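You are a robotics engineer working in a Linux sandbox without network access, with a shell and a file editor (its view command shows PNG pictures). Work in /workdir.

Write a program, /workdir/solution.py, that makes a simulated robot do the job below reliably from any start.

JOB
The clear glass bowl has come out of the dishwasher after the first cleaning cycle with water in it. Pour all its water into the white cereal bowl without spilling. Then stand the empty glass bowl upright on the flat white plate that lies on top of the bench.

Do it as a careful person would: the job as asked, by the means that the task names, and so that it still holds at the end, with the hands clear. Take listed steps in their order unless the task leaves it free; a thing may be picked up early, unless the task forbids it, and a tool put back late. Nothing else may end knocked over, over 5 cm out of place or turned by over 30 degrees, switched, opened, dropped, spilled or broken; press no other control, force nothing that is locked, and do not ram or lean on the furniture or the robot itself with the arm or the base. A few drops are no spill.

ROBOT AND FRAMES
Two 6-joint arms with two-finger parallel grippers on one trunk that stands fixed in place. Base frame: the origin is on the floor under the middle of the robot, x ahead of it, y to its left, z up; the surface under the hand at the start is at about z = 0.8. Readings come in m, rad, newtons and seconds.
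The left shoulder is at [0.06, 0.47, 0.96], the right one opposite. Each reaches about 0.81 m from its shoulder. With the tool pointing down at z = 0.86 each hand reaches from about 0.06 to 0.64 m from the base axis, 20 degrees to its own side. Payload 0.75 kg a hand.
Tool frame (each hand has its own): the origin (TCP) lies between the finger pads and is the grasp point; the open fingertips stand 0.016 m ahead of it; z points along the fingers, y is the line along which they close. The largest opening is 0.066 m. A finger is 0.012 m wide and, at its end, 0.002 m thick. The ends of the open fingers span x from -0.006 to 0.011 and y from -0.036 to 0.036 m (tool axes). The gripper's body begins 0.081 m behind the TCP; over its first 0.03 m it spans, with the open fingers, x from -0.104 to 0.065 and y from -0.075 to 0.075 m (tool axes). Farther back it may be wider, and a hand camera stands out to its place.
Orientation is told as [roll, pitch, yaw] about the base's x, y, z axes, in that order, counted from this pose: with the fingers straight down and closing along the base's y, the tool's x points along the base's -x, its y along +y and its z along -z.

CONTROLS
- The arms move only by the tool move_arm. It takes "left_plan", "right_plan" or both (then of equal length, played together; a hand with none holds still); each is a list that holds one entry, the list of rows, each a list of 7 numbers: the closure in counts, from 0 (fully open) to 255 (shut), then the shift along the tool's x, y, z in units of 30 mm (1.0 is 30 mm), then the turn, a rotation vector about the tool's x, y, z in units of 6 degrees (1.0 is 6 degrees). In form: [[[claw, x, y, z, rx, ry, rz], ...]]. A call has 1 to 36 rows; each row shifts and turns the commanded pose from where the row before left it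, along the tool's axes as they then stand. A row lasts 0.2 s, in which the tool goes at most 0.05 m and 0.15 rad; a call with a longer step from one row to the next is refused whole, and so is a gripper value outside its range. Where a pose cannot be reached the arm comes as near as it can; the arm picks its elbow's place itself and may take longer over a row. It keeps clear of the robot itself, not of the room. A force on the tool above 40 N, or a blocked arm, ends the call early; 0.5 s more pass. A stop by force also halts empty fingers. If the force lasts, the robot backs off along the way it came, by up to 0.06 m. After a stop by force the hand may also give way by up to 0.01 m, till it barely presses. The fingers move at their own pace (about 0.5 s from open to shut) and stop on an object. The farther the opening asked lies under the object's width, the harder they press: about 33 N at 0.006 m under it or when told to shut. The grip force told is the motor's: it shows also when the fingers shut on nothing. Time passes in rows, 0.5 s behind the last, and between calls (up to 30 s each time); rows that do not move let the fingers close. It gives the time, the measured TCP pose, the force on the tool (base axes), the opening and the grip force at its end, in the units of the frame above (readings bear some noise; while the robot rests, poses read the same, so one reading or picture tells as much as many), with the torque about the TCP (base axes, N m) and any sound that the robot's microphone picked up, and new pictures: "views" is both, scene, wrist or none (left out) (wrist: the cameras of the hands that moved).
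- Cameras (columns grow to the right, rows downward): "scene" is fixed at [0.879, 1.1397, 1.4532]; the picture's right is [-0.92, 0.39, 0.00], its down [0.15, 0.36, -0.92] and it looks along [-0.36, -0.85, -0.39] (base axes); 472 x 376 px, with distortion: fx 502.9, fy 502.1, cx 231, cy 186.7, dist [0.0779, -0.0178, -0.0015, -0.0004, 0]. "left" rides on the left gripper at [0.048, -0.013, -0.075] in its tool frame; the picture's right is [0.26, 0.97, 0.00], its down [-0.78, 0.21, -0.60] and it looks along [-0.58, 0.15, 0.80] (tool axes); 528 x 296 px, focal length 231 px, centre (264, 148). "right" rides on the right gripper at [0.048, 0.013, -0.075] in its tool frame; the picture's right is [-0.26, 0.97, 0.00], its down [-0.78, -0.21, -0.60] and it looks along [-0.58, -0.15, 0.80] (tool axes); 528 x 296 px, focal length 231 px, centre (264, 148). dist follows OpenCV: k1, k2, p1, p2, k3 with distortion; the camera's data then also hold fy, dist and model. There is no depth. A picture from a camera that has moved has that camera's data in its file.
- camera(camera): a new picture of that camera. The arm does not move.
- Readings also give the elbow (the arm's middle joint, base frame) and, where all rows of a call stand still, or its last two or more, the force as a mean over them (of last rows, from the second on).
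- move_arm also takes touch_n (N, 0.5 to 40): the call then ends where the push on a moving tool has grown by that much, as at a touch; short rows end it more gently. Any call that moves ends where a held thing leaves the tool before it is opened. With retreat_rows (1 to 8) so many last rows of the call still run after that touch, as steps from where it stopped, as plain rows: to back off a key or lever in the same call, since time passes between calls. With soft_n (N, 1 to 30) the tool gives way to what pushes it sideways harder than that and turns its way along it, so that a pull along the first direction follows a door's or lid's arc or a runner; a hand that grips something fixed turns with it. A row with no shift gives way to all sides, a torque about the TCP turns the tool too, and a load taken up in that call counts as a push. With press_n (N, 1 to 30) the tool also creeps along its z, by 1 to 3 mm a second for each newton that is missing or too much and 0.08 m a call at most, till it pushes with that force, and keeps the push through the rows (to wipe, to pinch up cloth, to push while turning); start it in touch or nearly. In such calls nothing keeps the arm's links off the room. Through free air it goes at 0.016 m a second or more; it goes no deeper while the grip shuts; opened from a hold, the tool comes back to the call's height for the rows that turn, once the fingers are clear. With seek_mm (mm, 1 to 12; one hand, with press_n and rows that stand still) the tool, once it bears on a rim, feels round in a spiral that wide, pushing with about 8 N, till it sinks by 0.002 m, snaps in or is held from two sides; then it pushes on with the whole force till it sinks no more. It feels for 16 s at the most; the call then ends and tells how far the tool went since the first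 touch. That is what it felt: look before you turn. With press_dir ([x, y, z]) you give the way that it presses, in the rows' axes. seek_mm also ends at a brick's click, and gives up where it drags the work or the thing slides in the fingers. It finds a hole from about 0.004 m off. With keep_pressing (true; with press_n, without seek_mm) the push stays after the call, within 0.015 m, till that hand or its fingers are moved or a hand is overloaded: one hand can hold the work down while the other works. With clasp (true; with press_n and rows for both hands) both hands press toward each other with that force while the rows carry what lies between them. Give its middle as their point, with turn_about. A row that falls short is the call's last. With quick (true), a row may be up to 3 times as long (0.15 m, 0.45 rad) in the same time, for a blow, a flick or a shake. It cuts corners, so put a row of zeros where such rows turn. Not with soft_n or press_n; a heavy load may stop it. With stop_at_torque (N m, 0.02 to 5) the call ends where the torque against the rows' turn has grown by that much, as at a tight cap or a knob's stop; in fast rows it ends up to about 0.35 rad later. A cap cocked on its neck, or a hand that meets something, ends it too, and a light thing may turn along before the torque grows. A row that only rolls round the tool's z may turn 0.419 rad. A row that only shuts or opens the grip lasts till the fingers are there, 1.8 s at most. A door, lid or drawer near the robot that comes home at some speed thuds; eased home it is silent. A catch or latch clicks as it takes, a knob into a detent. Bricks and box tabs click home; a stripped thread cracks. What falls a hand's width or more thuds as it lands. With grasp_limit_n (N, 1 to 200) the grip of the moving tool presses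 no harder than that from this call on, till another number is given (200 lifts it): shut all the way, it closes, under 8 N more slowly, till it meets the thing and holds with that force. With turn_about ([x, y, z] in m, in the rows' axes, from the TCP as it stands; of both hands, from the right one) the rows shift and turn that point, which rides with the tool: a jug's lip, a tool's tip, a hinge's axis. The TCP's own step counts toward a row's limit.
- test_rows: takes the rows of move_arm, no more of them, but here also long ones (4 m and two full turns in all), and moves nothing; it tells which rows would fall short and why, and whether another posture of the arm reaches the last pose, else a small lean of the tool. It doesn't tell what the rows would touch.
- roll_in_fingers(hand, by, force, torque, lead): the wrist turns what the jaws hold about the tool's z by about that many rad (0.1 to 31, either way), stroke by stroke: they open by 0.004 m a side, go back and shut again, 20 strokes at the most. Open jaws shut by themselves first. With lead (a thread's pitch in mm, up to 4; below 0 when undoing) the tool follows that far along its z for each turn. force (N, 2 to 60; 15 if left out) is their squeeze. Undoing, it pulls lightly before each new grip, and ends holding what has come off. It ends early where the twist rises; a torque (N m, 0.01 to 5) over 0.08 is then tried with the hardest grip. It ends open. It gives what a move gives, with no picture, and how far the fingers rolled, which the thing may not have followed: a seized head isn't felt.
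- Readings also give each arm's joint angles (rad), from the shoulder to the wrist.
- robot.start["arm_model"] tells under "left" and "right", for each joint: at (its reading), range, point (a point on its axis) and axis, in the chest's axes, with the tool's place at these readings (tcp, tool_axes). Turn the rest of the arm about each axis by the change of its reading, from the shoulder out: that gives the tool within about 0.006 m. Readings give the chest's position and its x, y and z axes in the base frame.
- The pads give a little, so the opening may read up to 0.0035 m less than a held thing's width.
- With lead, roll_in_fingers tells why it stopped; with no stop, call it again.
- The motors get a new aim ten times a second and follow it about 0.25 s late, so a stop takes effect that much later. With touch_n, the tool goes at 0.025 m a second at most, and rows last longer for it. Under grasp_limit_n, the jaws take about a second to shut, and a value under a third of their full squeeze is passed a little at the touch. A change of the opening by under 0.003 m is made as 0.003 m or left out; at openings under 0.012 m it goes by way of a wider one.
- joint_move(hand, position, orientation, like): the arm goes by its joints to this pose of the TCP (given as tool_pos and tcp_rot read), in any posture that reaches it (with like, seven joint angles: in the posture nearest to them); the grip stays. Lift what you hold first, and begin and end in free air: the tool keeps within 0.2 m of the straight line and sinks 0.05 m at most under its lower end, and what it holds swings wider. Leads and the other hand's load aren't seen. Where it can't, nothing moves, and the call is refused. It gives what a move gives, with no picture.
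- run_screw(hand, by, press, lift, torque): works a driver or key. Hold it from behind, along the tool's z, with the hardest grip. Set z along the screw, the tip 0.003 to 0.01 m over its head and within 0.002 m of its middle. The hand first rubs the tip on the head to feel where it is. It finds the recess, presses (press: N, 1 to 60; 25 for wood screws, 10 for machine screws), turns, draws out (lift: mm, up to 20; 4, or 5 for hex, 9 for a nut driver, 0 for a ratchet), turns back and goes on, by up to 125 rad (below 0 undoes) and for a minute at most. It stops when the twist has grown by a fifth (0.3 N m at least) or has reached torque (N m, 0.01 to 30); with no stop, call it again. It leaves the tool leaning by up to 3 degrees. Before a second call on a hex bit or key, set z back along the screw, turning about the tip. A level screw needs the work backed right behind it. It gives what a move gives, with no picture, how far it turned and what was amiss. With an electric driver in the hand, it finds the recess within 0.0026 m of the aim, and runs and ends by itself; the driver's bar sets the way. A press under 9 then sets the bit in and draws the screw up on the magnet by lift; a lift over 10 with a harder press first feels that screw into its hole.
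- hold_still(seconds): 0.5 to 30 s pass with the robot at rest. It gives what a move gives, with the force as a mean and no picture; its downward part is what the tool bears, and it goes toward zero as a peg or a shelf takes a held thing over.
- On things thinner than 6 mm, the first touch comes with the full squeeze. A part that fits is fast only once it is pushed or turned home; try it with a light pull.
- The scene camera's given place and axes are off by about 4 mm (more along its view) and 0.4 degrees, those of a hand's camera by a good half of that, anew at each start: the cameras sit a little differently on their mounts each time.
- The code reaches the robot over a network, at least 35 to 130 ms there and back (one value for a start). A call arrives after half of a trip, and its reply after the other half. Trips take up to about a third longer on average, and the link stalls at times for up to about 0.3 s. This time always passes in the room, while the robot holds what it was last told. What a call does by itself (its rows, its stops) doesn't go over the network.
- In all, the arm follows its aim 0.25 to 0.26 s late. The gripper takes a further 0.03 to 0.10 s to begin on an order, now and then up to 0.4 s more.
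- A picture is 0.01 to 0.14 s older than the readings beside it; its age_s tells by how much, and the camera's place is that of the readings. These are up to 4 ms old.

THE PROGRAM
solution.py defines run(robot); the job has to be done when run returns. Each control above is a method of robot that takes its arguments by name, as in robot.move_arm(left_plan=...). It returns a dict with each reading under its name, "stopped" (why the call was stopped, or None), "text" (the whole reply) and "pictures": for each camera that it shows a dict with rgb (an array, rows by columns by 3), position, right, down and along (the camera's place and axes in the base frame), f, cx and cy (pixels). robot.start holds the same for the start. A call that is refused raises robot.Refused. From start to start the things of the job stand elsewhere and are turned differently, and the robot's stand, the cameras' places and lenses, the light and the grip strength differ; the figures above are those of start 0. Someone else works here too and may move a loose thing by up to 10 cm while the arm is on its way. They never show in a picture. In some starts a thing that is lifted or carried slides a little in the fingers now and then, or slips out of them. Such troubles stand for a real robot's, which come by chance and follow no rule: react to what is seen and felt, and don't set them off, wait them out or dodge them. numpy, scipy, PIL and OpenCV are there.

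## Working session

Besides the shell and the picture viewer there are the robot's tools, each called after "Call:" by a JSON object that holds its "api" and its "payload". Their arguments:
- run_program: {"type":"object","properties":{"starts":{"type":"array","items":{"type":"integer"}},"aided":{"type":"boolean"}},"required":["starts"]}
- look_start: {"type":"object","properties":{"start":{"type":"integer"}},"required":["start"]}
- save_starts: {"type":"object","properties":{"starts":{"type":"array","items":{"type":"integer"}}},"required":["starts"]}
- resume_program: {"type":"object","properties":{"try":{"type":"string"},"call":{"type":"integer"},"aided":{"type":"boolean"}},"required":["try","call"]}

Start 0 reads:
time_s: 0.0
left_tool_pos: [0.2976, 0.1928, 1.1147]
left_tcp_rot: [0.009, 0.005, -0.002]
left_ft_force: [0.3, -0.2, 0.7]
left_ft_torque: [0.02, 0.05, -0.01]
left_gripper_width: 0.0659
left_grasp_force: 0.0
left_joint angles: [0.862, 0.045, 0.0, 1.333, -0.002, 1.775, 0.86]
left_elbow: [0.1069, 0.415, 1.2571]
right_tool_pos: [0.2818, -0.0699, 1.1135]
right_tcp_rot: [-0.01, 0.005, 0.003]
right_ft_force: [0.4, 0.1, -0.2]
right_ft_torque: [0.04, -0.03, 0.0]
right_gripper_width: 0.0659
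right_grasp_force: 0.1
right_joint angles: [1.065, 0.429, 0.0, 0.784, 0.0, 1.943, 1.061]
right_elbow: [0.147, -0.3131, 1.208]
chest position: [-0.0, 0.0001, 0.96]
chest axes: [[1.0, 0.0, 0.0], [0.0, 1.0, 0.0], [0.0, 0.0, 1.0]]
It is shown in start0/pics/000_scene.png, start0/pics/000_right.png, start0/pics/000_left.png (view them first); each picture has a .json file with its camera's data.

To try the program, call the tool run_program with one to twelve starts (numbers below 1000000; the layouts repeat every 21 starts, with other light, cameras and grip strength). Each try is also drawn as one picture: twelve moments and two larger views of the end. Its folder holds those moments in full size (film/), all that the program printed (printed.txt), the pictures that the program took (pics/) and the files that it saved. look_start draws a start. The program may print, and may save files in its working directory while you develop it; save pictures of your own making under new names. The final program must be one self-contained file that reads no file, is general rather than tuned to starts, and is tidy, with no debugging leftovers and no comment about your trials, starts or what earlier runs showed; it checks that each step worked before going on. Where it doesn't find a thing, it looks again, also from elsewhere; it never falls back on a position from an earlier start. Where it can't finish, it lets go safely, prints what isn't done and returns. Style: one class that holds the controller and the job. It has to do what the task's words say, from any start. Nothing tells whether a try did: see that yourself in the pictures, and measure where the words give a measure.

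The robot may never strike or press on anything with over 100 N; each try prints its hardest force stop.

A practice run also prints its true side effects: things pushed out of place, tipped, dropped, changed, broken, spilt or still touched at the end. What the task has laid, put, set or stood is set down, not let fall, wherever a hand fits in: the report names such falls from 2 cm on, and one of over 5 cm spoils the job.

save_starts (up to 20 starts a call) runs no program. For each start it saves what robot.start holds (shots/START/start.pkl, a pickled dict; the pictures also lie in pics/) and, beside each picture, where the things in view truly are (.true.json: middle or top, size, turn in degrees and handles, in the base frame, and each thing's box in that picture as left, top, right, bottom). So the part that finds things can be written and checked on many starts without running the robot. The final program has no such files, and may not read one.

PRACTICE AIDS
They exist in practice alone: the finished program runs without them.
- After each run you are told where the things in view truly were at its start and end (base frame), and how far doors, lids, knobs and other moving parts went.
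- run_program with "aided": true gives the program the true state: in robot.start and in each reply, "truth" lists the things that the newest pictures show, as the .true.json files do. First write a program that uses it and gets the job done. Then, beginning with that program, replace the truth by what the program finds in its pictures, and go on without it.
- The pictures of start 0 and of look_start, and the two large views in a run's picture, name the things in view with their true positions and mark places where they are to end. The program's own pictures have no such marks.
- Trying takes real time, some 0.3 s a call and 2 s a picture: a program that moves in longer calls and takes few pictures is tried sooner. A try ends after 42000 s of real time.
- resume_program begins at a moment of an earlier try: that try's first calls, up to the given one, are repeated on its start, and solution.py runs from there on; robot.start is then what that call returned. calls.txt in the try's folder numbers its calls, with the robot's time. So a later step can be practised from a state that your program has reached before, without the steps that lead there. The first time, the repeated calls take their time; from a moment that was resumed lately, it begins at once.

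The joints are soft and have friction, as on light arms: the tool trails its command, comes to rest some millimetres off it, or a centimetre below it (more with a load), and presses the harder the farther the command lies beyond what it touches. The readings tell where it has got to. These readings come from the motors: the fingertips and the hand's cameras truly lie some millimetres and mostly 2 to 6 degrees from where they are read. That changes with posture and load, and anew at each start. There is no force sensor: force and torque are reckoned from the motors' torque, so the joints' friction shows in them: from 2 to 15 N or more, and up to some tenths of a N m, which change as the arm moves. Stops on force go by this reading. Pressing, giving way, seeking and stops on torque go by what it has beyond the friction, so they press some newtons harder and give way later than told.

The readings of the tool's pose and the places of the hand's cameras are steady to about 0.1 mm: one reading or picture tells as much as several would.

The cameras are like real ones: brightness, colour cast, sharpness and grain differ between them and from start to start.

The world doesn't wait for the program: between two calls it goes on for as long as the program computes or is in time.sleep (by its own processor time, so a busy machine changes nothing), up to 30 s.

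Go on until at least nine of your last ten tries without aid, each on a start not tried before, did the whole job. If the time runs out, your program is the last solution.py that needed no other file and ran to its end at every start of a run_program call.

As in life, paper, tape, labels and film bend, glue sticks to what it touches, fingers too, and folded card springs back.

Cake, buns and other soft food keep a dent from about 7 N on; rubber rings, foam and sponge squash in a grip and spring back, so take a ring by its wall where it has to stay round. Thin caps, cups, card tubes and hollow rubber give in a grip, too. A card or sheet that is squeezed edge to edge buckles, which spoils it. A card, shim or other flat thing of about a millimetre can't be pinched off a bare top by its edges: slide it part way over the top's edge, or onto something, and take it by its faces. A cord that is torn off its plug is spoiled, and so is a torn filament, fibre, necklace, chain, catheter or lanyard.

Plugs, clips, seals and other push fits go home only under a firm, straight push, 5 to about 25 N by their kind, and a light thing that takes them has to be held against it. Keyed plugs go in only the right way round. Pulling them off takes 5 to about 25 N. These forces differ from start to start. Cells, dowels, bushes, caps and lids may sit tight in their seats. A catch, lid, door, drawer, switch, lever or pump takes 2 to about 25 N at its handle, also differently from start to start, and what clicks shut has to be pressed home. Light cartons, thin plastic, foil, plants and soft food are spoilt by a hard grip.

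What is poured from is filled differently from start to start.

```bash
cd /workdir; ls -laR . | head -50; cat start0/pics/*.json; nproc; free -g; python3 -c "import sys, cv2, scipy, numpy; print(sys.version, cv2.__version__, scipy.__version__, numpy.__version__)"; pip list 2>/dev/null
```

```text
.:
total 16
drwxr-xr-x  4 agent agent 4096 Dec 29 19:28 .
drwxr-xr-x 22 root  root  4096 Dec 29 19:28 ..
drwxr-xr-x  2 agent agent 4096 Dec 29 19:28 pics
drwxr-xr-x  3 agent agent 4096 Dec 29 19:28 start0

./pics:
total 8
drwxr-xr-x 2 agent agent 4096 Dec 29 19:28 .
drwxr-xr-x 4 agent agent 4096 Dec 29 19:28 ..

./start0:
total 12
drwxr-xr-x 3 agent agent 4096 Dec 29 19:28 .
drwxr-xr-x 4 agent agent 4096 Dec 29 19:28 ..
drwxr-xr-x 2 agent agent 4096 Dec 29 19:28 pics

./start0/pics:
total 716
drwxr-xr-x 2 agent agent   4096 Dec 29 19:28 .
drwxr-xr-x 3 agent agent   4096 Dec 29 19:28 ..
-rw-r--r-- 1 agent agent    197 Jan  1  1970 000_left.json
-rw-r--r-- 1 agent agent 227162 Jan  1  1970 000_left.png
-rw-r--r-- 1 agent agent    199 Jan  1  1970 000_right.json
-rw-r--r-- 1 agent agent 208205 Jan  1  1970 000_right.png
-rw-r--r-- 1 agent agent    277 Jan  1  1970 000_scene.json
-rw-r--r-- 1 agent agent 271290 Jan  1  1970 000_scene.png
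{"position": [0.2493, 0.1791, 1.1899], "right": [-0.2545, 0.967, 0.0089], "down": [0.7793, 0.1997, 0.5939], "along": [0.5725, 0.1581, -0.8045], "f": 231.3, "cx": 264.0, "cy": 148.0, "age_s": 0.047}{"position": [0.234, -0.0563, 1.1877], "right": [0.2531, 0.9674, -0.0132], "down": [0.7799, -0.196, 0.5944], "along": [0.5724, -0.1607, -0.8041], "f": 231.3, "cx": 264.0, "cy": 148.0, "age_s": 0.022}{"position": [0.879, 1.1397, 1.4532], "right": [-0.9212, 0.3891, 0.0], "down": [0.1512, 0.3579, -0.9214], "along": [-0.3585, -0.8488, -0.3885], "f": 502.9, "cx": 231.0, "cy": 186.7, "fy": 502.1, "dist": [0.0779, -0.0178, -0.0015, -0.0004, 0], "model": "radial", "age_s": 0.085}2
               total        used        free      shared  buff/cache   available
Mem:               3           0           3           0           0           3
Swap:              0           0           0
3.13.15 (main, Aug  5 2026, 12:25:43) [GCC 15.3.0] 4.12.0 1.16.1 2.3.5
```

View /workdir/start0/pics/000_scene.png

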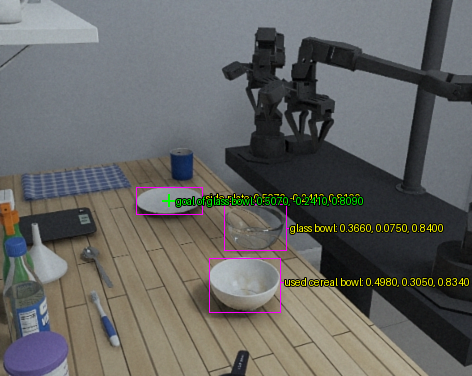

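View /workdir/start0/pics/000_right.png

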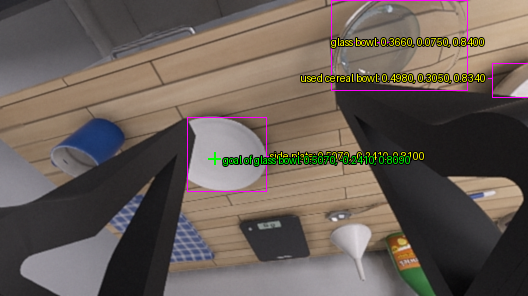

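View /workdir/start0/pics/000_left.png

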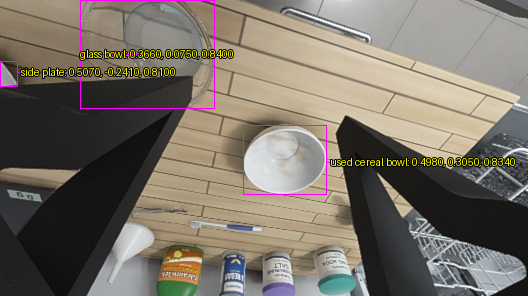

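Call:
{"api": "save_starts", "payload": {"starts": [0,1,2,3,4,5,6,7,8,9,10,11,12,13,14,15,16,17,18,19]}}

```text
shots/0: start.pkl, pics/000_scene.true.json, pics/000_right.true.json, pics/000_left.true.json
shots/1: start.pkl, pics/000_scene.true.json, pics/000_right.true.json, pics/000_left.true.json
shots/2: start.pkl, pics/000_scene.true.json, pics/000_right.true.json, pics/000_left.true.json
shots/3: start.pkl, pics/000_scene.true.json, pics/000_right.true.json, pics/000_left.true.json
shots/4: start.pkl, pics/000_scene.true.json, pics/000_right.true.json, pics/000_left.true.json
shots/5: start.pkl, pics/000_scene.true.json, pics/000_right.true.json, pics/000_left.true.json
shots/6: start.pkl, pics/000_scene.true.json, pics/000_right.true.json, pics/000_left.true.json
shots/7: start.pkl, pics/000_scene.true.json, pics/000_right.true.json, pics/000_left.true.json
shots/8: start.pkl, pics/000_scene.true.json, pics/000_right.true.json, pics/000_left.true.json
shots/9: start.pkl, pics/000_scene.true.json, pics/000_right.true.json, pics/000_left.true.json
shots/10: start.pkl, pics/000_scene.true.json, pics/000_right.true.json, pics/000_left.true.json
shots/11: start.pkl, pics/000_scene.true.json, pics/000_right.true.json, pics/000_left.true.json
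shots/12: start.pkl, pics/000_scene.true.json, pics/000_right.true.json, pics/000_left.true.json
shots/13: start.pkl, pics/000_scene.true.json, pics/000_right.true.json, pics/000_left.true.json
shots/14: start.pkl, pics/000_scene.true.json, pics/000_right.true.json, pics/000_left.true.json
shots/15: start.pkl, pics/000_scene.true.json, pics/000_right.true.json, pics/000_left.true.json
shots/16: start.pkl, pics/000_scene.true.json, pics/000_right.true.json, pics/000_left.true.json
shots/17: start.pkl, pics/000_scene.true.json, pics/000_right.true.json, pics/000_left.true.json
shots/18: start.pkl, pics/000_scene.true.json, pics/000_right.true.json, pics/000_left.true.json
shots/19: start.pkl, pics/000_scene.true.json, pics/000_right.true.json, pics/000_left.true.json
```

```bash
cd /workdir; ls -R shots/0; cat shots/0/pics/*.true.json; python3 -c "
import pickle
s=pickle.load(open('shots/0/start.pkl','rb'))
for k,v in s.items():
    if k=='pictures':
        for c,p in v.items():
            print(c,{a:(b if a!='rgb' else b.shape) for a,b in p.items()})
    else: print(k,repr(v))
"
```

```text
shots/0:
pics
start.pkl

shots/0/pics:
000_left.json
000_left.png
000_left.true.json
000_right.json
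000_right.png
000_right.true.json
000_scene.json
000_scene.png
000_scene.true.json
{"time_s": 0.0, "things": [{"name": "glass bowl", "centre": [0.366, 0.075, 0.84], "size": [0.16, 0.156, 0.079], "yaw": 41.0, "tilt": 0, "foot_top_z": [0.8, 0.879], "box": [80, 0, 214, 108]}, {"name": "used cereal bowl", "centre": [0.498, 0.305, 0.834], "size": [0.15, 0.148, 0.068], "yaw": -93.0, "tilt": 0, "foot_top_z": [0.8, 0.868], "box": [243, 125, 326, 194]}, {"name": "side plate", "centre": [0.507, -0.241, 0.81], "size": [0.2, 0.197, 0.02], "yaw": -47.0, "tilt": 0, "foot_top_z": [0.8, 0.82], "box": [0, 61, 17, 86]}]}{"time_s": 0.0, "things": [{"name": "glass bowl", "centre": [0.366, 0.075, 0.84], "size": [0.16, 0.156, 0.079], "yaw": 41.0, "tilt": 0, "foot_top_z": [0.8, 0.879], "box": [331, 0, 467, 90]}, {"name": "used cereal bowl", "centre": [0.498, 0.305, 0.834], "size": [0.15, 0.148, 0.068], "yaw": -93.0, "tilt": 0, "foot_top_z": [0.8, 0.868], "box": [492, 63, 528, 97]}, {"name": "side plate", "centre": [0.507, -0.241, 0.81], "size": [0.2, 0.197, 0.02], "yaw": -47.0, "tilt": 0, "foot_top_z": [0.8, 0.82], "box": [187, 117, 266, 191]}]}{"time_s": 0.0, "things": [{"name": "glass bowl", "centre": [0.366, 0.075, 0.84], "size": [0.16, 0.156, 0.079], "yaw": 41.0, "tilt": 0, "foot_top_z": [0.8, 0.879], "box": [224, 204, 286, 250]}, {"name": "used cereal bowl", "centre": [0.498, 0.305, 0.834], "size": [0.15, 0.148, 0.068], "yaw": -93.0, "tilt": 0, "foot_top_z": [0.8, 0.868], "box": [209, 258, 280, 312]}, {"name": "side plate", "centre": [0.507, -0.241, 0.81], "size": [0.2, 0.197, 0.02], "yaw": -47.0, "tilt": 0, "foot_top_z": [0.8, 0.82], "box": [136, 187, 202, 214]}]}stopped None
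text 'time_s: 0.0\nleft_tool_pos: [0.2976, 0.1928, 1.1147]\nleft_tcp_rot: [0.009, 0.005, -0.002]\nleft_ft_force: [0.3, -0.2, 0.7]\nleft_ft_torque: [0.02, 0.05, -0.01]\nleft_gripper_width: 0.0659\nleft_grasp_force: 0.0\nleft_joint angles: [0.862, 0.045, 0.0, 1.333, -0.002, 1.775, 0.86]\nleft_elbow: [0.1069, 0.415, 1.2571]\nright_tool_pos: [0.2818, -0.0699, 1.1135]\nright_tcp_rot: [-0.01, 0.005, 0.003]\nright_ft_force: [0.4, 0.1, -0.2]\nright_ft_torque: [0.04, -0.03, 0.0]\nright_gripper_width: 0.0659\nright_grasp_force: 0.1\nright_joint angles: [1.065, 0.429, 0.0, 0.784, 0.0, 1.943, 1.061]\nright_elbow: [0.147, -0.3131, 1.208]\nchest position: [-0.0, 0.0001, 0.96]\nchest axes: [[1.0, 0.0, 0.0], [0.0, 1.0, 0.0], [0.0, 0.0, 1.0]]'
time_s 0.0
left_tool_pos [0.2976, 0.1928, 1.1147]
left_tcp_rot [0.009, 0.005, -0.002]
left_ft_force [0.3, -0.2, 0.7]
left_ft_torque [0.02, 0.05, -0.01]
left_gripper_width 0.0659
left_grasp_force 0.0
left_joint angles [0.862, 0.045, 0.0, 1.333, -0.002, 1.775, 0.86]
left_elbow [0.1069, 0.415, 1.2571]
right_tool_pos [0.2818, -0.0699, 1.1135]
right_tcp_rot [-0.01, 0.005, 0.003]
right_ft_force [0.4, 0.1, -0.2]
right_ft_torque [0.04, -0.03, 0.0]
right_gripper_width 0.0659
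right_grasp_force 0.1
right_joint angles [1.065, 0.429, 0.0, 0.784, 0.0, 1.943, 1.061]
right_elbow [0.147, -0.3131, 1.208]
chest position [-0.0, 0.0001, 0.96]
chest axes [[1.0, 0.0, 0.0], [0.0, 1.0, 0.0], [0.0, 0.0, 1.0]]
scene {'position': array([0.879 , 1.1397, 1.4532]), 'right': array([-0.9212,  0.3891,  0.    ]), 'down': array([ 0.1512,  0.3579, -0.9214]), 'along': array([-0.3585, -0.8488, -0.3885]), 'f': 502.9, 'cx': 231.0, 'cy': 186.7, 'fy': 502.1, 'dist': array([ 0.0779, -0.0178, -0.0015, -0.0004,  0.    ]), 'model': 'radial', 'age_s': 0.085, 'rgb': (376, 472, 3)}
right {'position': array([ 0.234 , -0.0563,  1.1877]), 'right': array([ 0.2531,  0.9674, -0.0132]), 'down': array([ 0.7799, -0.196 ,  0.5944]), 'along': array([ 0.5724, -0.1607, -0.8041]), 'f': 231.3, 'cx': 264.0, 'cy': 148.0, 'age_s': 0.022, 'rgb': (296, 528, 3)}
left {'position': array([0.2493, 0.1791, 1.1899]), 'right': array([-0.2545,  0.967 ,  0.0089]), 'down': array([0.7793, 0.1997, 0.5939]), 'along': array([ 0.5725,  0.1581, -0.8045]), 'f': 231.3, 'cx': 264.0, 'cy': 148.0, 'age_s': 0.047, 'rgb': (296, 528, 3)}
arm_model {'left': {'at': [0.86272, 0.04485, 0.0, 1.33326, -0.00087, 1.7743, 0.86045], 'range': [[-3.05433, 3.05433], [-1.81514, 1.22173], [0.0, 0.0], [0.03491, 3.10669], [-3.05433, 3.05433], [-1.8326, 2.19911], [-3.05433, 3.05433]], 'point': [[0.06, 0.47, -0.048], [0.06, 0.47, 0.0], [0.06, 0.47, 0.0], [0.1074, 0.4146, 0.297], [0.2351, 0.2655, 0.3353], [0.299, 0.1909, 0.3545], [0.2983, 0.1919, 0.2497]], 'axis': [[0.0, 0.0, -1.0], [0.7596, 0.6504, 0.0], [0.0, 0.0, 0.0], [0.7596, 0.6504, 0.0], [-0.6384, 0.7455, -0.1915], [0.7595, 0.6506, 0.0009], [0.0063, -0.0088, 0.9999]], 'slides': [False, False, False, False, False, False, False], 'tcp': [0.2978, 0.1927, 0.1547], 'tool_axes': [[-1.0, 0.0011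, 0.0055], [0.0012, 1.0, 0.0088], [-0.0055, 0.0088, -0.9999]]}, 'right': {'at': [1.06448, 0.42918, 0.0, 0.7833, 0.00052, 1.94185, 1.06029], 'range': [[-3.05433, 3.05433], [-1.81514, 1.22173], [0.0, 0.0], [0.03491, 3.10669], [-3.05433, 3.05433], [-1.8326, 2.19911], [-3.05433, 3.05433]], 'point': [[0.06, -0.47, -0.0481], [0.06, -0.47, 0.0], [0.06, -0.47, 0.0], [0.1468, -0.3135, 0.248], [0.2377, -0.1497, 0.3181], [0.2831, -0.0678, 0.3532], [0.2824, -0.0689, 0.2485]], 'axis': [[0.0, 0.0, 1.0], [-0.8745, 0.485, 0.0], [0.0, 0.0, 0.0], [-0.8745, 0.485, 0.0], [0.4542, 0.819, 0.3506], [-0.8746, 0.4849, 0.0005], [-0.0067, -0.011, -0.9999]], 'slides': [False, False, False, False, False, False, False], 'tcp': [0.2818, -0.07, 0.1535], 'tool_axes': [[-1.0, -0.0034, 0.006], [-0.0035, 0.9999, -0.011], [-0.0059, -0.011, -0.9999]]}}
```

Call:
{"api": "save_starts", "payload": {"starts": [20,21,22,23,24,25,26,27,28,29,30,31,32,33,34,35,36,37,38,39]}}

```text
shots/20: start.pkl, pics/000_scene.true.json, pics/000_right.true.json, pics/000_left.true.json
shots/21: start.pkl, pics/000_scene.true.json, pics/000_right.true.json, pics/000_left.true.json
shots/22: start.pkl, pics/000_scene.true.json, pics/000_right.true.json, pics/000_left.true.json
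shots/23: start.pkl, pics/000_scene.true.json, pics/000_right.true.json, pics/000_left.true.json
shots/24: start.pkl, pics/000_scene.true.json, pics/000_right.true.json, pics/000_left.true.json
shots/25: start.pkl, pics/000_scene.true.json, pics/000_right.true.json, pics/000_left.true.json
shots/26: start.pkl, pics/000_scene.true.json, pics/000_right.true.json, pics/000_left.true.json
shots/27: start.pkl, pics/000_scene.true.json, pics/000_right.true.json, pics/000_left.true.json
shots/28: start.pkl, pics/000_scene.true.json, pics/000_right.true.json, pics/000_left.true.json
shots/29: start.pkl, pics/000_scene.true.json, pics/000_right.true.json, pics/000_left.true.json
shots/30: start.pkl, pics/000_scene.true.json, pics/000_right.true.json, pics/000_left.true.json
shots/31: start.pkl, pics/000_scene.true.json, pics/000_right.true.json, pics/000_left.true.json
shots/32: start.pkl, pics/000_scene.true.json, pics/000_right.true.json, pics/000_left.true.json
shots/33: start.pkl, pics/000_scene.true.json, pics/000_right.true.json, pics/000_left.true.json
shots/34: start.pkl, pics/000_scene.true.json, pics/000_right.true.json, pics/000_left.true.json
shots/35: start.pkl, pics/000_scene.true.json, pics/000_right.true.json, pics/000_left.true.json
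shots/36: start.pkl, pics/000_scene.true.json, pics/000_right.true.json, pics/000_left.true.json
shots/37: start.pkl, pics/000_scene.true.json, pics/000_right.true.json, pics/000_left.true.json
shots/38: start.pkl, pics/000_scene.true.json, pics/000_right.true.json, pics/000_left.true.json
shots/39: start.pkl, pics/000_scene.true.json, pics/000_right.true.json, pics/000_left.true.json
```

```bash
cd /workdir; mkdir -p dev; cat > dev/data.py <<'E'
import pickle, json, glob, numpy as np, cv2
def load(s):
    st=pickle.load(open(f'/workdir/shots/{s}/start.pkl','rb'))
    tr={}
    for c in ['scene','left','right']:
        for t in json.load(open(f'/workdir/shots/{s}/pics/000_{c}.true.json'))['things']:
            tr.setdefault(t['name'],t)
    return st,tr
E
cd dev; python3 -c "
from data import *
for s in range(40):
    st,tr=load(s)
    print(s, ' | '.join(f\"{k} {v['centre']} {v['size']}\" for k,v in sorted(tr.items())))
for s in range(40):
    st,tr=load(s)
    p=st['pictures']['scene']
    print(s, p['position'],p['along'],p['f'],p['rgb'].shape,st['left_tool_pos'],st['right_tool_pos'],st['pictures']['left']['f'],st['pictures']['left']['rgb'].shape, 'dist' in st['pictures']['left'], st['chest position'])
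for k in range(2):
  ims=[cv2.resize(load(s)[0]['pictures']['scene']['rgb'],(472,376)) for s in range(12*k,12*k+12)]
  cv2.imwrite(f'm{k}.png',np.vstack([np.hstack(ims[i*4:i*4+4]) for i in range(3)])[:,:,::-1])
"
```

```text
0 glass bowl [0.366, 0.075, 0.84] [0.16, 0.156, 0.079] | side plate [0.507, -0.241, 0.81] [0.2, 0.197, 0.02] | used cereal bowl [0.498, 0.305, 0.834] [0.15, 0.148, 0.068]
1 glass bowl [0.372, -0.08, 0.84] [0.16, 0.156, 0.079] | side plate [0.394, -0.338, 0.81] [0.2, 0.197, 0.02] | used cereal bowl [0.351, 0.141, 0.834] [0.15, 0.148, 0.068] | used mug [0.4, -0.568, 0.847] [0.116, 0.078, 0.095]
2 glass bowl [0.368, 0.112, 0.84] [0.16, 0.156, 0.079] | measuring cup [0.574, 0.507, 0.828] [0.14, 0.081, 0.055] | side plate [0.434, -0.139, 0.81] [0.2, 0.197, 0.02] | used cereal bowl [0.335, 0.342, 0.834] [0.15, 0.148, 0.068] | used mug [0.35, -0.518, 0.847] [0.116, 0.078, 0.095]
3 glass bowl [0.48, 0.085, 0.84] [0.16, 0.156, 0.079] | side plate [0.493, -0.17, 0.81] [0.2, 0.197, 0.02] | used cereal bowl [0.444, 0.328, 0.834] [0.15, 0.148, 0.068]
4 glass bowl [0.305, -0.104, 0.84] [0.16, 0.156, 0.079] | measuring cup [0.574, 0.457, 0.828] [0.14, 0.081, 0.055] | side plate [0.365, -0.358, 0.81] [0.2, 0.197, 0.02] | used cereal bowl [0.399, 0.121, 0.834] [0.15, 0.148, 0.068] | used mug [0.35, -0.568, 0.847] [0.116, 0.078, 0.095]
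5 glass bowl [0.467, -0.023, 0.84] [0.16, 0.156, 0.079] | side plate [0.427, -0.266, 0.81] [0.2, 0.197, 0.02] | used cereal bowl [0.373, 0.294, 0.834] [0.15, 0.148, 0.068]
6 glass bowl [0.43, -0.017, 0.84] [0.16, 0.156, 0.079] | side plate [0.482, -0.268, 0.81] [0.2, 0.197, 0.02] | used cereal bowl [0.463, 0.199, 0.834] [0.15, 0.148, 0.068]
7 glass bowl [0.566, 0.076, 0.84] [0.16, 0.156, 0.079] | side plate [0.473, -0.204, 0.81] [0.2, 0.197, 0.02] | used cereal bowl [0.444, 0.294, 0.834] [0.15, 0.148, 0.068]
8 glass bowl [0.446, 0.052, 0.84] [0.16, 0.156, 0.079] | side plate [0.451, -0.278, 0.81] [0.2, 0.197, 0.02] | used cereal bowl [0.432, 0.318, 0.834] [0.15, 0.148, 0.068]
9 glass bowl [0.43, 0.031, 0.84] [0.16, 0.156, 0.079] | side plate [0.405, -0.268, 0.81] [0.2, 0.197, 0.02] | used cereal bowl [0.459, 0.235, 0.834] [0.15, 0.148, 0.068] | used mug [0.35, -0.468, 0.847] [0.116, 0.078, 0.095]
10 glass bowl [0.333, -0.092, 0.84] [0.16, 0.156, 0.079] | side plate [0.457, -0.321, 0.81] [0.2, 0.197, 0.02] | used cereal bowl [0.37, 0.148, 0.834] [0.15, 0.148, 0.068] | used mug [0.35, -0.568, 0.847] [0.116, 0.078, 0.095]
11 glass bowl [0.579, 0.0, 0.84] [0.16, 0.156, 0.079] | side plate [0.527, -0.243, 0.81] [0.2, 0.197, 0.02] | used cereal bowl [0.489, 0.191, 0.834] [0.15, 0.148, 0.068] | used mug [0.4, -0.468, 0.847] [0.116, 0.078, 0.095]
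12 glass bowl [0.342, -0.05, 0.84] [0.16, 0.156, 0.079] | side plate [0.478, -0.288, 0.81] [0.2, 0.197, 0.02] | used cereal bowl [0.401, 0.143, 0.834] [0.15, 0.148, 0.068]
13 glass bowl [0.486, 0.07, 0.84] [0.16, 0.156, 0.079] | side plate [0.429, -0.297, 0.81] [0.2, 0.197, 0.02] | used cereal bowl [0.466, 0.298, 0.834] [0.15, 0.148, 0.068]
14 glass bowl [0.53, 0.134, 0.84] [0.16, 0.156, 0.079] | side plate [0.533, -0.148, 0.81] [0.2, 0.197, 0.02] | used cereal bowl [0.443, 0.384, 0.834] [0.15, 0.148, 0.068] | used mug [0.45, -0.518, 0.847] [0.116, 0.078, 0.095]
15 glass bowl [0.387, 0.106, 0.84] [0.16, 0.156, 0.079] | side plate [0.42, -0.248, 0.81] [0.2, 0.197, 0.02] | used cereal bowl [0.368, 0.337, 0.834] [0.15, 0.148, 0.068]
16 glass bowl [0.479, 0.038, 0.84] [0.16, 0.156, 0.079] | side plate [0.505, -0.2, 0.81] [0.2, 0.197, 0.02] | used cereal bowl [0.482, 0.239, 0.834] [0.15, 0.148, 0.068]
17 glass bowl [0.414, 0.006, 0.84] [0.16, 0.156, 0.079] | side plate [0.434, -0.305, 0.81] [0.2, 0.197, 0.02] | used cereal bowl [0.347, 0.22, 0.834] [0.15, 0.148, 0.068]
18 glass bowl [0.412, -0.026, 0.84] [0.16, 0.156, 0.079] | side plate [0.447, -0.346, 0.81] [0.2, 0.197, 0.02] | used cereal bowl [0.391, 0.194, 0.834] [0.15, 0.148, 0.068]
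19 glass bowl [0.323, -0.024, 0.84] [0.16, 0.156, 0.079] | side plate [0.367, -0.339, 0.81] [0.2, 0.197, 0.02] | used cereal bowl [0.425, 0.214, 0.834] [0.15, 0.148, 0.068] | used mug [0.35, -0.518, 0.847] [0.116, 0.078, 0.095]
20 glass bowl [0.43, -0.177, 0.84] [0.16, 0.156, 0.079] | measuring cup [0.574, 0.457, 0.828] [0.14, 0.081, 0.055] | side plate [0.462, -0.384, 0.81] [0.2, 0.197, 0.02] | used cereal bowl [0.316, 0.045, 0.834] [0.15, 0.148, 0.068] | used mug [0.35, -0.568, 0.847] [0.116, 0.078, 0.095]
21 glass bowl [0.366, 0.075, 0.84] [0.16, 0.156, 0.079] | side plate [0.507, -0.241, 0.81] [0.2, 0.197, 0.02] | used cereal bowl [0.498, 0.305, 0.834] [0.15, 0.148, 0.068]
22 glass bowl [0.372, -0.08, 0.84] [0.16, 0.156, 0.079] | measuring cup [0.624, 0.457, 0.828] [0.14, 0.081, 0.055] | side plate [0.394, -0.338, 0.81] [0.2, 0.197, 0.02] | used cereal bowl [0.351, 0.141, 0.834] [0.15, 0.148, 0.068]
23 glass bowl [0.368, 0.112, 0.84] [0.16, 0.156, 0.079] | side plate [0.434, -0.139, 0.81] [0.2, 0.197, 0.02] | used cereal bowl [0.335, 0.342, 0.834] [0.15, 0.148, 0.068]
24 glass bowl [0.48, 0.085, 0.84] [0.16, 0.156, 0.079] | side plate [0.493, -0.17, 0.81] [0.2, 0.197, 0.02] | used cereal bowl [0.444, 0.328, 0.834] [0.15, 0.148, 0.068]
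25 glass bowl [0.305, -0.104, 0.84] [0.16, 0.156, 0.079] | side plate [0.365, -0.358, 0.81] [0.2, 0.197, 0.02] | used cereal bowl [0.399, 0.121, 0.834] [0.15, 0.148, 0.068] | used mug [0.35, -0.568, 0.847] [0.116, 0.078, 0.095]
26 glass bowl [0.467, -0.023, 0.84] [0.16, 0.156, 0.079] | side plate [0.427, -0.266, 0.81] [0.2, 0.197, 0.02] | used cereal bowl [0.373, 0.294, 0.834] [0.15, 0.148, 0.068]
27 glass bowl [0.43, -0.017, 0.84] [0.16, 0.156, 0.079] | side plate [0.482, -0.268, 0.81] [0.2, 0.197, 0.02] | used cereal bowl [0.463, 0.199, 0.834] [0.15, 0.148, 0.068]
28 glass bowl [0.566, 0.076, 0.84] [0.16, 0.156, 0.079] | side plate [0.473, -0.204, 0.81] [0.2, 0.197, 0.02] | used cereal bowl [0.444, 0.294, 0.834] [0.15, 0.148, 0.068]
29 glass bowl [0.446, 0.052, 0.84] [0.16, 0.156, 0.079] | side plate [0.451, -0.278, 0.81] [0.2, 0.197, 0.02] | used cereal bowl [0.432, 0.318, 0.834] [0.15, 0.148, 0.068]
30 glass bowl [0.43, 0.031, 0.84] [0.16, 0.156, 0.079] | side plate [0.405, -0.268, 0.81] [0.2, 0.197, 0.02] | used cereal bowl [0.459, 0.235, 0.834] [0.15, 0.148, 0.068]
31 glass bowl [0.333, -0.092, 0.84] [0.16, 0.156, 0.079] | side plate [0.457, -0.321, 0.81] [0.2, 0.197, 0.02] | used cereal bowl [0.37, 0.148, 0.834] [0.15, 0.148, 0.068] | used mug [0.35, -0.568, 0.847] [0.116, 0.078, 0.095]
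32 glass bowl [0.579, 0.0, 0.84] [0.16, 0.156, 0.079] | side plate [0.527, -0.243, 0.81] [0.2, 0.197, 0.02] | used cereal bowl [0.489, 0.191, 0.834] [0.15, 0.148, 0.068]
33 glass bowl [0.342, -0.05, 0.84] [0.16, 0.156, 0.079] | side plate [0.478, -0.288, 0.81] [0.2, 0.197, 0.02] | used cereal bowl [0.401, 0.143, 0.834] [0.15, 0.148, 0.068] | used mug [0.35, -0.518, 0.847] [0.116, 0.078, 0.095]
34 glass bowl [0.486, 0.07, 0.84] [0.16, 0.156, 0.079] | side plate [0.429, -0.297, 0.81] [0.2, 0.197, 0.02] | used cereal bowl [0.466, 0.298, 0.834] [0.15, 0.148, 0.068]
35 glass bowl [0.53, 0.134, 0.84] [0.16, 0.156, 0.079] | side plate [0.533, -0.148, 0.81] [0.2, 0.197, 0.02] | used cereal bowl [0.443, 0.384, 0.834] [0.15, 0.148, 0.068]
36 glass bowl [0.387, 0.106, 0.84] [0.16, 0.156, 0.079] | measuring cup [0.574, 0.457, 0.828] [0.14, 0.081, 0.055] | side plate [0.42, -0.248, 0.81] [0.2, 0.197, 0.02] | used cereal bowl [0.368, 0.337, 0.834] [0.15, 0.148, 0.068]
37 glass bowl [0.479, 0.038, 0.84] [0.16, 0.156, 0.079] | side plate [0.505, -0.2, 0.81] [0.2, 0.197, 0.02] | used cereal bowl [0.482, 0.239, 0.834] [0.15, 0.148, 0.068]
38 glass bowl [0.414, 0.006, 0.84] [0.16, 0.156, 0.079] | side plate [0.434, -0.305, 0.81] [0.2, 0.197, 0.02] | used cereal bowl [0.347, 0.22, 0.834] [0.15, 0.148, 0.068] | used mug [0.35, -0.518, 0.847] [0.116, 0.078, 0.095]
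39 glass bowl [0.412, -0.026, 0.84] [0.16, 0.156, 0.079] | side plate [0.447, -0.346, 0.81] [0.2, 0.197, 0.02] | used cereal bowl [0.391, 0.194, 0.834] [0.15, 0.148, 0.068]
0 [0.879  1.1397 1.4532] [-0.3585 -0.8488 -0.3885] 502.9 (376, 472, 3) [0.2976, 0.1928, 1.1147] [0.2818, -0.0699, 1.1135] 231.3 (296, 528, 3) False [-0.0, 0.0001, 0.96]
1 [0.4105 0.7356 1.344 ] [-0.1214 -0.8954 -0.4285] 471.9 (376, 472, 3) [0.2861, 0.0504, 1.1126] [0.3261, -0.2621, 1.1156] 231.3 (296, 528, 3) False [0.0, 0.0, 0.9599]
2 [-0.6935  0.613   1.5086] [ 0.771  -0.4787 -0.4199] 502.9 (376, 472, 3) [0.354, 0.2871, 1.1153] [0.3009, -0.4696, 1.1582] 231.3 (296, 528, 3) False [-0.0001, -0.0001, 0.9599]
3 [0.2655 0.9299 1.2626] [ 0.1071 -0.9417 -0.3191] 444.4 (376, 472, 3) [0.3087, 0.1745, 1.1144] [0.2829, -0.0653, 1.1134] 231.3 (296, 528, 3) False [-0.0, -0.0001, 0.9599]
4 [0.759  0.8055 1.4145] [-0.4395 -0.8016 -0.4053] 502.9 (376, 472, 3) [0.3971, 0.4709, 1.1324] [0.2979, -0.2937, 1.1375] 231.3 (296, 528, 3) False [0.0001, -0.0001, 0.9601]
5 [ 0.626  -0.8278  1.3852] [-0.3443  0.7984 -0.4939] 334.8 (376, 472, 3) [0.2763, 0.0893, 1.1141] [0.2741, -0.0947, 1.114] 231.3 (296, 528, 3) False [0.0, 0.0001, 0.96]
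6 [0.6592 1.1633 1.2611] [-0.2322 -0.9511 -0.2035] 502.9 (376, 472, 3) [0.2687, 0.1099, 1.1445] [0.2622, -0.1246, 1.1142] 231.3 (296, 528, 3) False [0.0002, -0.0001, 0.96]
7 [ 0.7615 -0.7193  1.3743] [-0.4295  0.7606 -0.4869] 341.9 (376, 472, 3) [0.3086, 0.1739, 1.1142] [0.2767, -0.0884, 1.1371] 231.3 (296, 528, 3) False [-0.0001, 0.0, 0.9598]
8 [0.8949 0.7232 1.409 ] [-0.55   -0.688  -0.4733] 488.6 (376, 472, 3) [0.2601, 0.1288, 1.1149] [0.2822, -0.0685, 1.1131] 231.3 (296, 528, 3) False [-0.0001, 0.0001, 0.96]
9 [0.2423 0.8199 1.3157] [ 0.1464 -0.903  -0.404 ] 437.6 (376, 472, 3) [0.2642, 0.1201, 1.1142] [0.2585, -0.1315, 1.1142] 231.3 (296, 528, 3) False [-0.0, 0.0001, 0.9599]
10 [0.6885 0.7023 1.3393] [-0.4336 -0.8139 -0.3868] 491.6 (376, 472, 3) [0.2812, 0.0731, 1.1133] [0.3586, -0.3031, 1.1151] 231.3 (296, 528, 3) False [-0.0, 0.0001, 0.9599]
11 [0.8434 1.027  1.4607] [-0.3592 -0.8443 -0.3976] 502.9 (376, 472, 3) [0.2651, 0.1187, 1.1148] [0.3123, -0.1667, 1.1148] 231.3 (296, 528, 3) False [-0.0002, -0.0, 0.96]
12 [0.5583 1.1192 1.3297] [-0.1901 -0.945  -0.2662] 502.9 (376, 472, 3) [0.2758, 0.0919, 1.1142] [0.3046, -0.1812, 1.1507] 231.3 (296, 528, 3) False [-0.0001, 0.0001, 0.96]
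13 [0.658  1.2177 1.2558] [-0.2446 -0.9479 -0.2043] 502.9 (376, 472, 3) [0.2687, 0.1113, 1.1136] [0.2759, -0.0894, 1.1135] 231.3 (296, 528, 3) False [-0.0, 0.0, 0.9603]
14 [-0.0612  1.1741  1.2876] [ 0.3908 -0.8862 -0.249 ] 502.9 (376, 472, 3) [0.301, 0.1875, 1.115] [0.3006, -0.4703, 1.1585] 231.3 (296, 528, 3) False [0.0002, -0.0001, 0.9601]
15 [0.7092 0.8734 1.2143] [-0.4418 -0.8683 -0.2258] 479.5 (376, 472, 3) [0.2833, 0.2133, 1.1402] [0.2748, -0.0932, 1.1143] 231.3 (296, 528, 3) False [-0.0002, 0.0, 0.9599]
16 [ 0.1972 -0.7942  1.3658] [ 0.3237  0.8519 -0.4117] 435.7 (376, 472, 3) [0.2617, 0.1267, 1.1145] [0.2789, -0.0785, 1.1133] 231.3 (296, 528, 3) False [0.0, 0.0, 0.9601]
17 [0.2964 0.8481 1.2929] [ 0.0226 -0.9326 -0.3602] 450.9 (376, 472, 3) [0.2801, 0.0774, 1.1352] [0.2696, -0.108, 1.1138] 231.3 (296, 528, 3) False [0.0, 0.0001, 0.96]
18 [0.8    0.7248 1.1816] [-0.4847 -0.8574 -0.173 ] 491.3 (376, 472, 3) [0.2817, 0.0697, 1.114] [0.3038, -0.1827, 1.115] 231.3 (296, 528, 3) False [-0.0001, -0.0, 0.9601]
19 [0.7924 1.0444 1.411 ] [-0.3761 -0.8547 -0.3579] 502.9 (376, 472, 3) [0.2855, 0.0542, 1.1128] [0.286, -0.2097, 1.1154] 231.3 (296, 528, 3) False [-0.0001, -0.0, 0.9602]
20 [-0.5556 -0.4127  1.3634] [ 0.8715  0.358  -0.3351] 499.0 (376, 472, 3) [0.3967, 0.4697, 1.1128] [0.3579, -0.321, 1.1156] 231.3 (296, 528, 3) False [-0.0001, 0.0001, 0.9601]
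21 [ 0.8534 -0.7504  1.4044] [-0.4727  0.7064 -0.5268] 350.6 (376, 472, 3) [0.2581, 0.1326, 1.1427] [0.2752, -0.092, 1.1141] 231.3 (296, 528, 3) False [0.0, 0.0002, 0.96]
22 [0.1362 0.9669 1.2307] [ 0.2124 -0.9539 -0.212 ] 502.9 (376, 472, 3) [0.3972, 0.4703, 1.1327] [0.2816, -0.2158, 1.1376] 231.3 (296, 528, 3) False [0.0001, 0.0, 0.9602]
23 [ 0.4351 -0.8153  1.1872] [-0.0935  0.9535 -0.2866] 457.3 (376, 472, 3) [0.3197, 0.2709, 1.1155] [0.2863, -0.0492, 1.113] 231.3 (296, 528, 3) False [0.0001, -0.0001, 0.96]
24 [ 0.2258 -0.7784  1.355 ] [ 0.2554  0.8769 -0.4072] 418.2 (376, 472, 3) [0.298, 0.1924, 1.1152] [0.2879, -0.0378, 1.1158] 231.3 (296, 528, 3) False [0.0001, -0.0001, 0.9597]
25 [0.7881 0.98   1.3048] [-0.3867 -0.8875 -0.2508] 502.9 (376, 472, 3) [0.2877, 0.0412, 1.1128] [0.3069, -0.3212, 1.1157] 231.3 (296, 528, 3) False [-0.0, -0.0002, 0.96]
26 [0.8129 0.7938 1.2498] [-0.5395 -0.8003 -0.2618] 493.6 (376, 472, 3) [0.2663, 0.1155, 1.1144] [0.2605, -0.1278, 1.1143] 231.3 (296, 528, 3) False [-0.0002, 0.0, 0.9598]
27 [0.4532 0.834  1.2516] [-0.1205 -0.9471 -0.2976] 451.9 (376, 472, 3) [0.2733, 0.0976, 1.1142] [0.2669, -0.1132, 1.1138] 231.3 (296, 528, 3) False [0.0002, 0.0001, 0.9599]
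28 [0.612  0.8776 1.2348] [-0.2772 -0.9217 -0.2712] 450.9 (376, 472, 3) [0.3077, 0.1759, 1.1141] [0.2767, -0.0874, 1.1137] 231.3 (296, 528, 3) False [-0.0, 0.0, 0.96]
29 [0.0675 0.8837 1.2533] [ 0.3263 -0.8936 -0.3081] 439.8 (376, 472, 3) [0.267, 0.1141, 1.1146] [0.2775, -0.0848, 1.1134] 231.3 (296, 528, 3) False [0.0001, -0.0001, 0.96]
30 [0.4487 0.8538 1.199 ] [-0.116  -0.9658 -0.2319] 421.8 (376, 472, 3) [0.3116, 0.1689, 1.1144] [0.2722, -0.0999, 1.1135] 231.3 (296, 528, 3) False [-0.0001, 0.0, 0.96]
31 [0.229  1.1373 1.3413] [ 0.0481 -0.958  -0.2826] 502.9 (376, 472, 3) [0.2883, 0.037, 1.1165] [0.3192, -0.2713, 1.1156] 231.3 (296, 528, 3) False [0.0002, -0.0, 0.9599]
32 [0.5671 1.0803 1.4895] [-0.134  -0.891  -0.4338] 502.9 (376, 472, 3) [0.2771, 0.0881, 1.1141] [0.2731, -0.0972, 1.1141] 231.3 (296, 528, 3) False [-0.0, -0.0, 0.96]
33 [0.614  0.7403 1.3007] [-0.3396 -0.8746 -0.3459] 496.1 (376, 472, 3) [0.2823, 0.0681, 1.1138] [0.3343, -0.2524, 1.1149] 231.3 (296, 528, 3) False [-0.0, 0.0, 0.96]
34 [0.8795 0.6835 1.4099] [-0.5399 -0.6778 -0.4991] 494.8 (376, 472, 3) [0.3083, 0.1758, 1.1141] [0.28, -0.0756, 1.1132] 231.3 (296, 528, 3) False [0.0001, 0.0002, 0.96]
35 [ 0.8274 -0.694   1.2805] [-0.4972  0.7745 -0.391 ] 360.9 (376, 472, 3) [0.2896, 0.2052, 1.1152] [0.2877, -0.0413, 1.1136] 231.3 (296, 528, 3) False [0.0001, 0.0, 0.96]
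36 [ 0.1889 -0.8746  1.3162] [ 0.2218  0.891  -0.3961] 455.1 (376, 472, 3) [0.3332, 0.2538, 1.1152] [0.2842, -0.0595, 1.1138] 231.3 (296, 528, 3) False [0.0002, -0.0002, 0.96]
37 [0.0372 0.7976 1.1694] [ 0.4251 -0.8868 -0.1816] 456.8 (376, 472, 3) [0.2721, 0.1014, 1.1142] [0.2773, -0.0833, 1.1137] 231.3 (296, 528, 3) False [0.0001, -0.0001, 0.9599]
38 [0.6597 0.8038 1.2042] [-0.4252 -0.8808 -0.2082] 487.5 (376, 472, 3) [0.2711, 0.1045, 1.1368] [0.2997, -0.1898, 1.144] 231.3 (296, 528, 3) False [-0.0001, -0.0, 0.96]
39 [ 0.8593 -0.8553  1.2821] [-0.5457  0.7415 -0.3904] 362.9 (376, 472, 3) [0.2852, 0.0541, 1.1134] [0.3131, -0.1661, 1.1148] 231.3 (296, 528, 3) False [-0.0001, 0.0, 0.9601]
```

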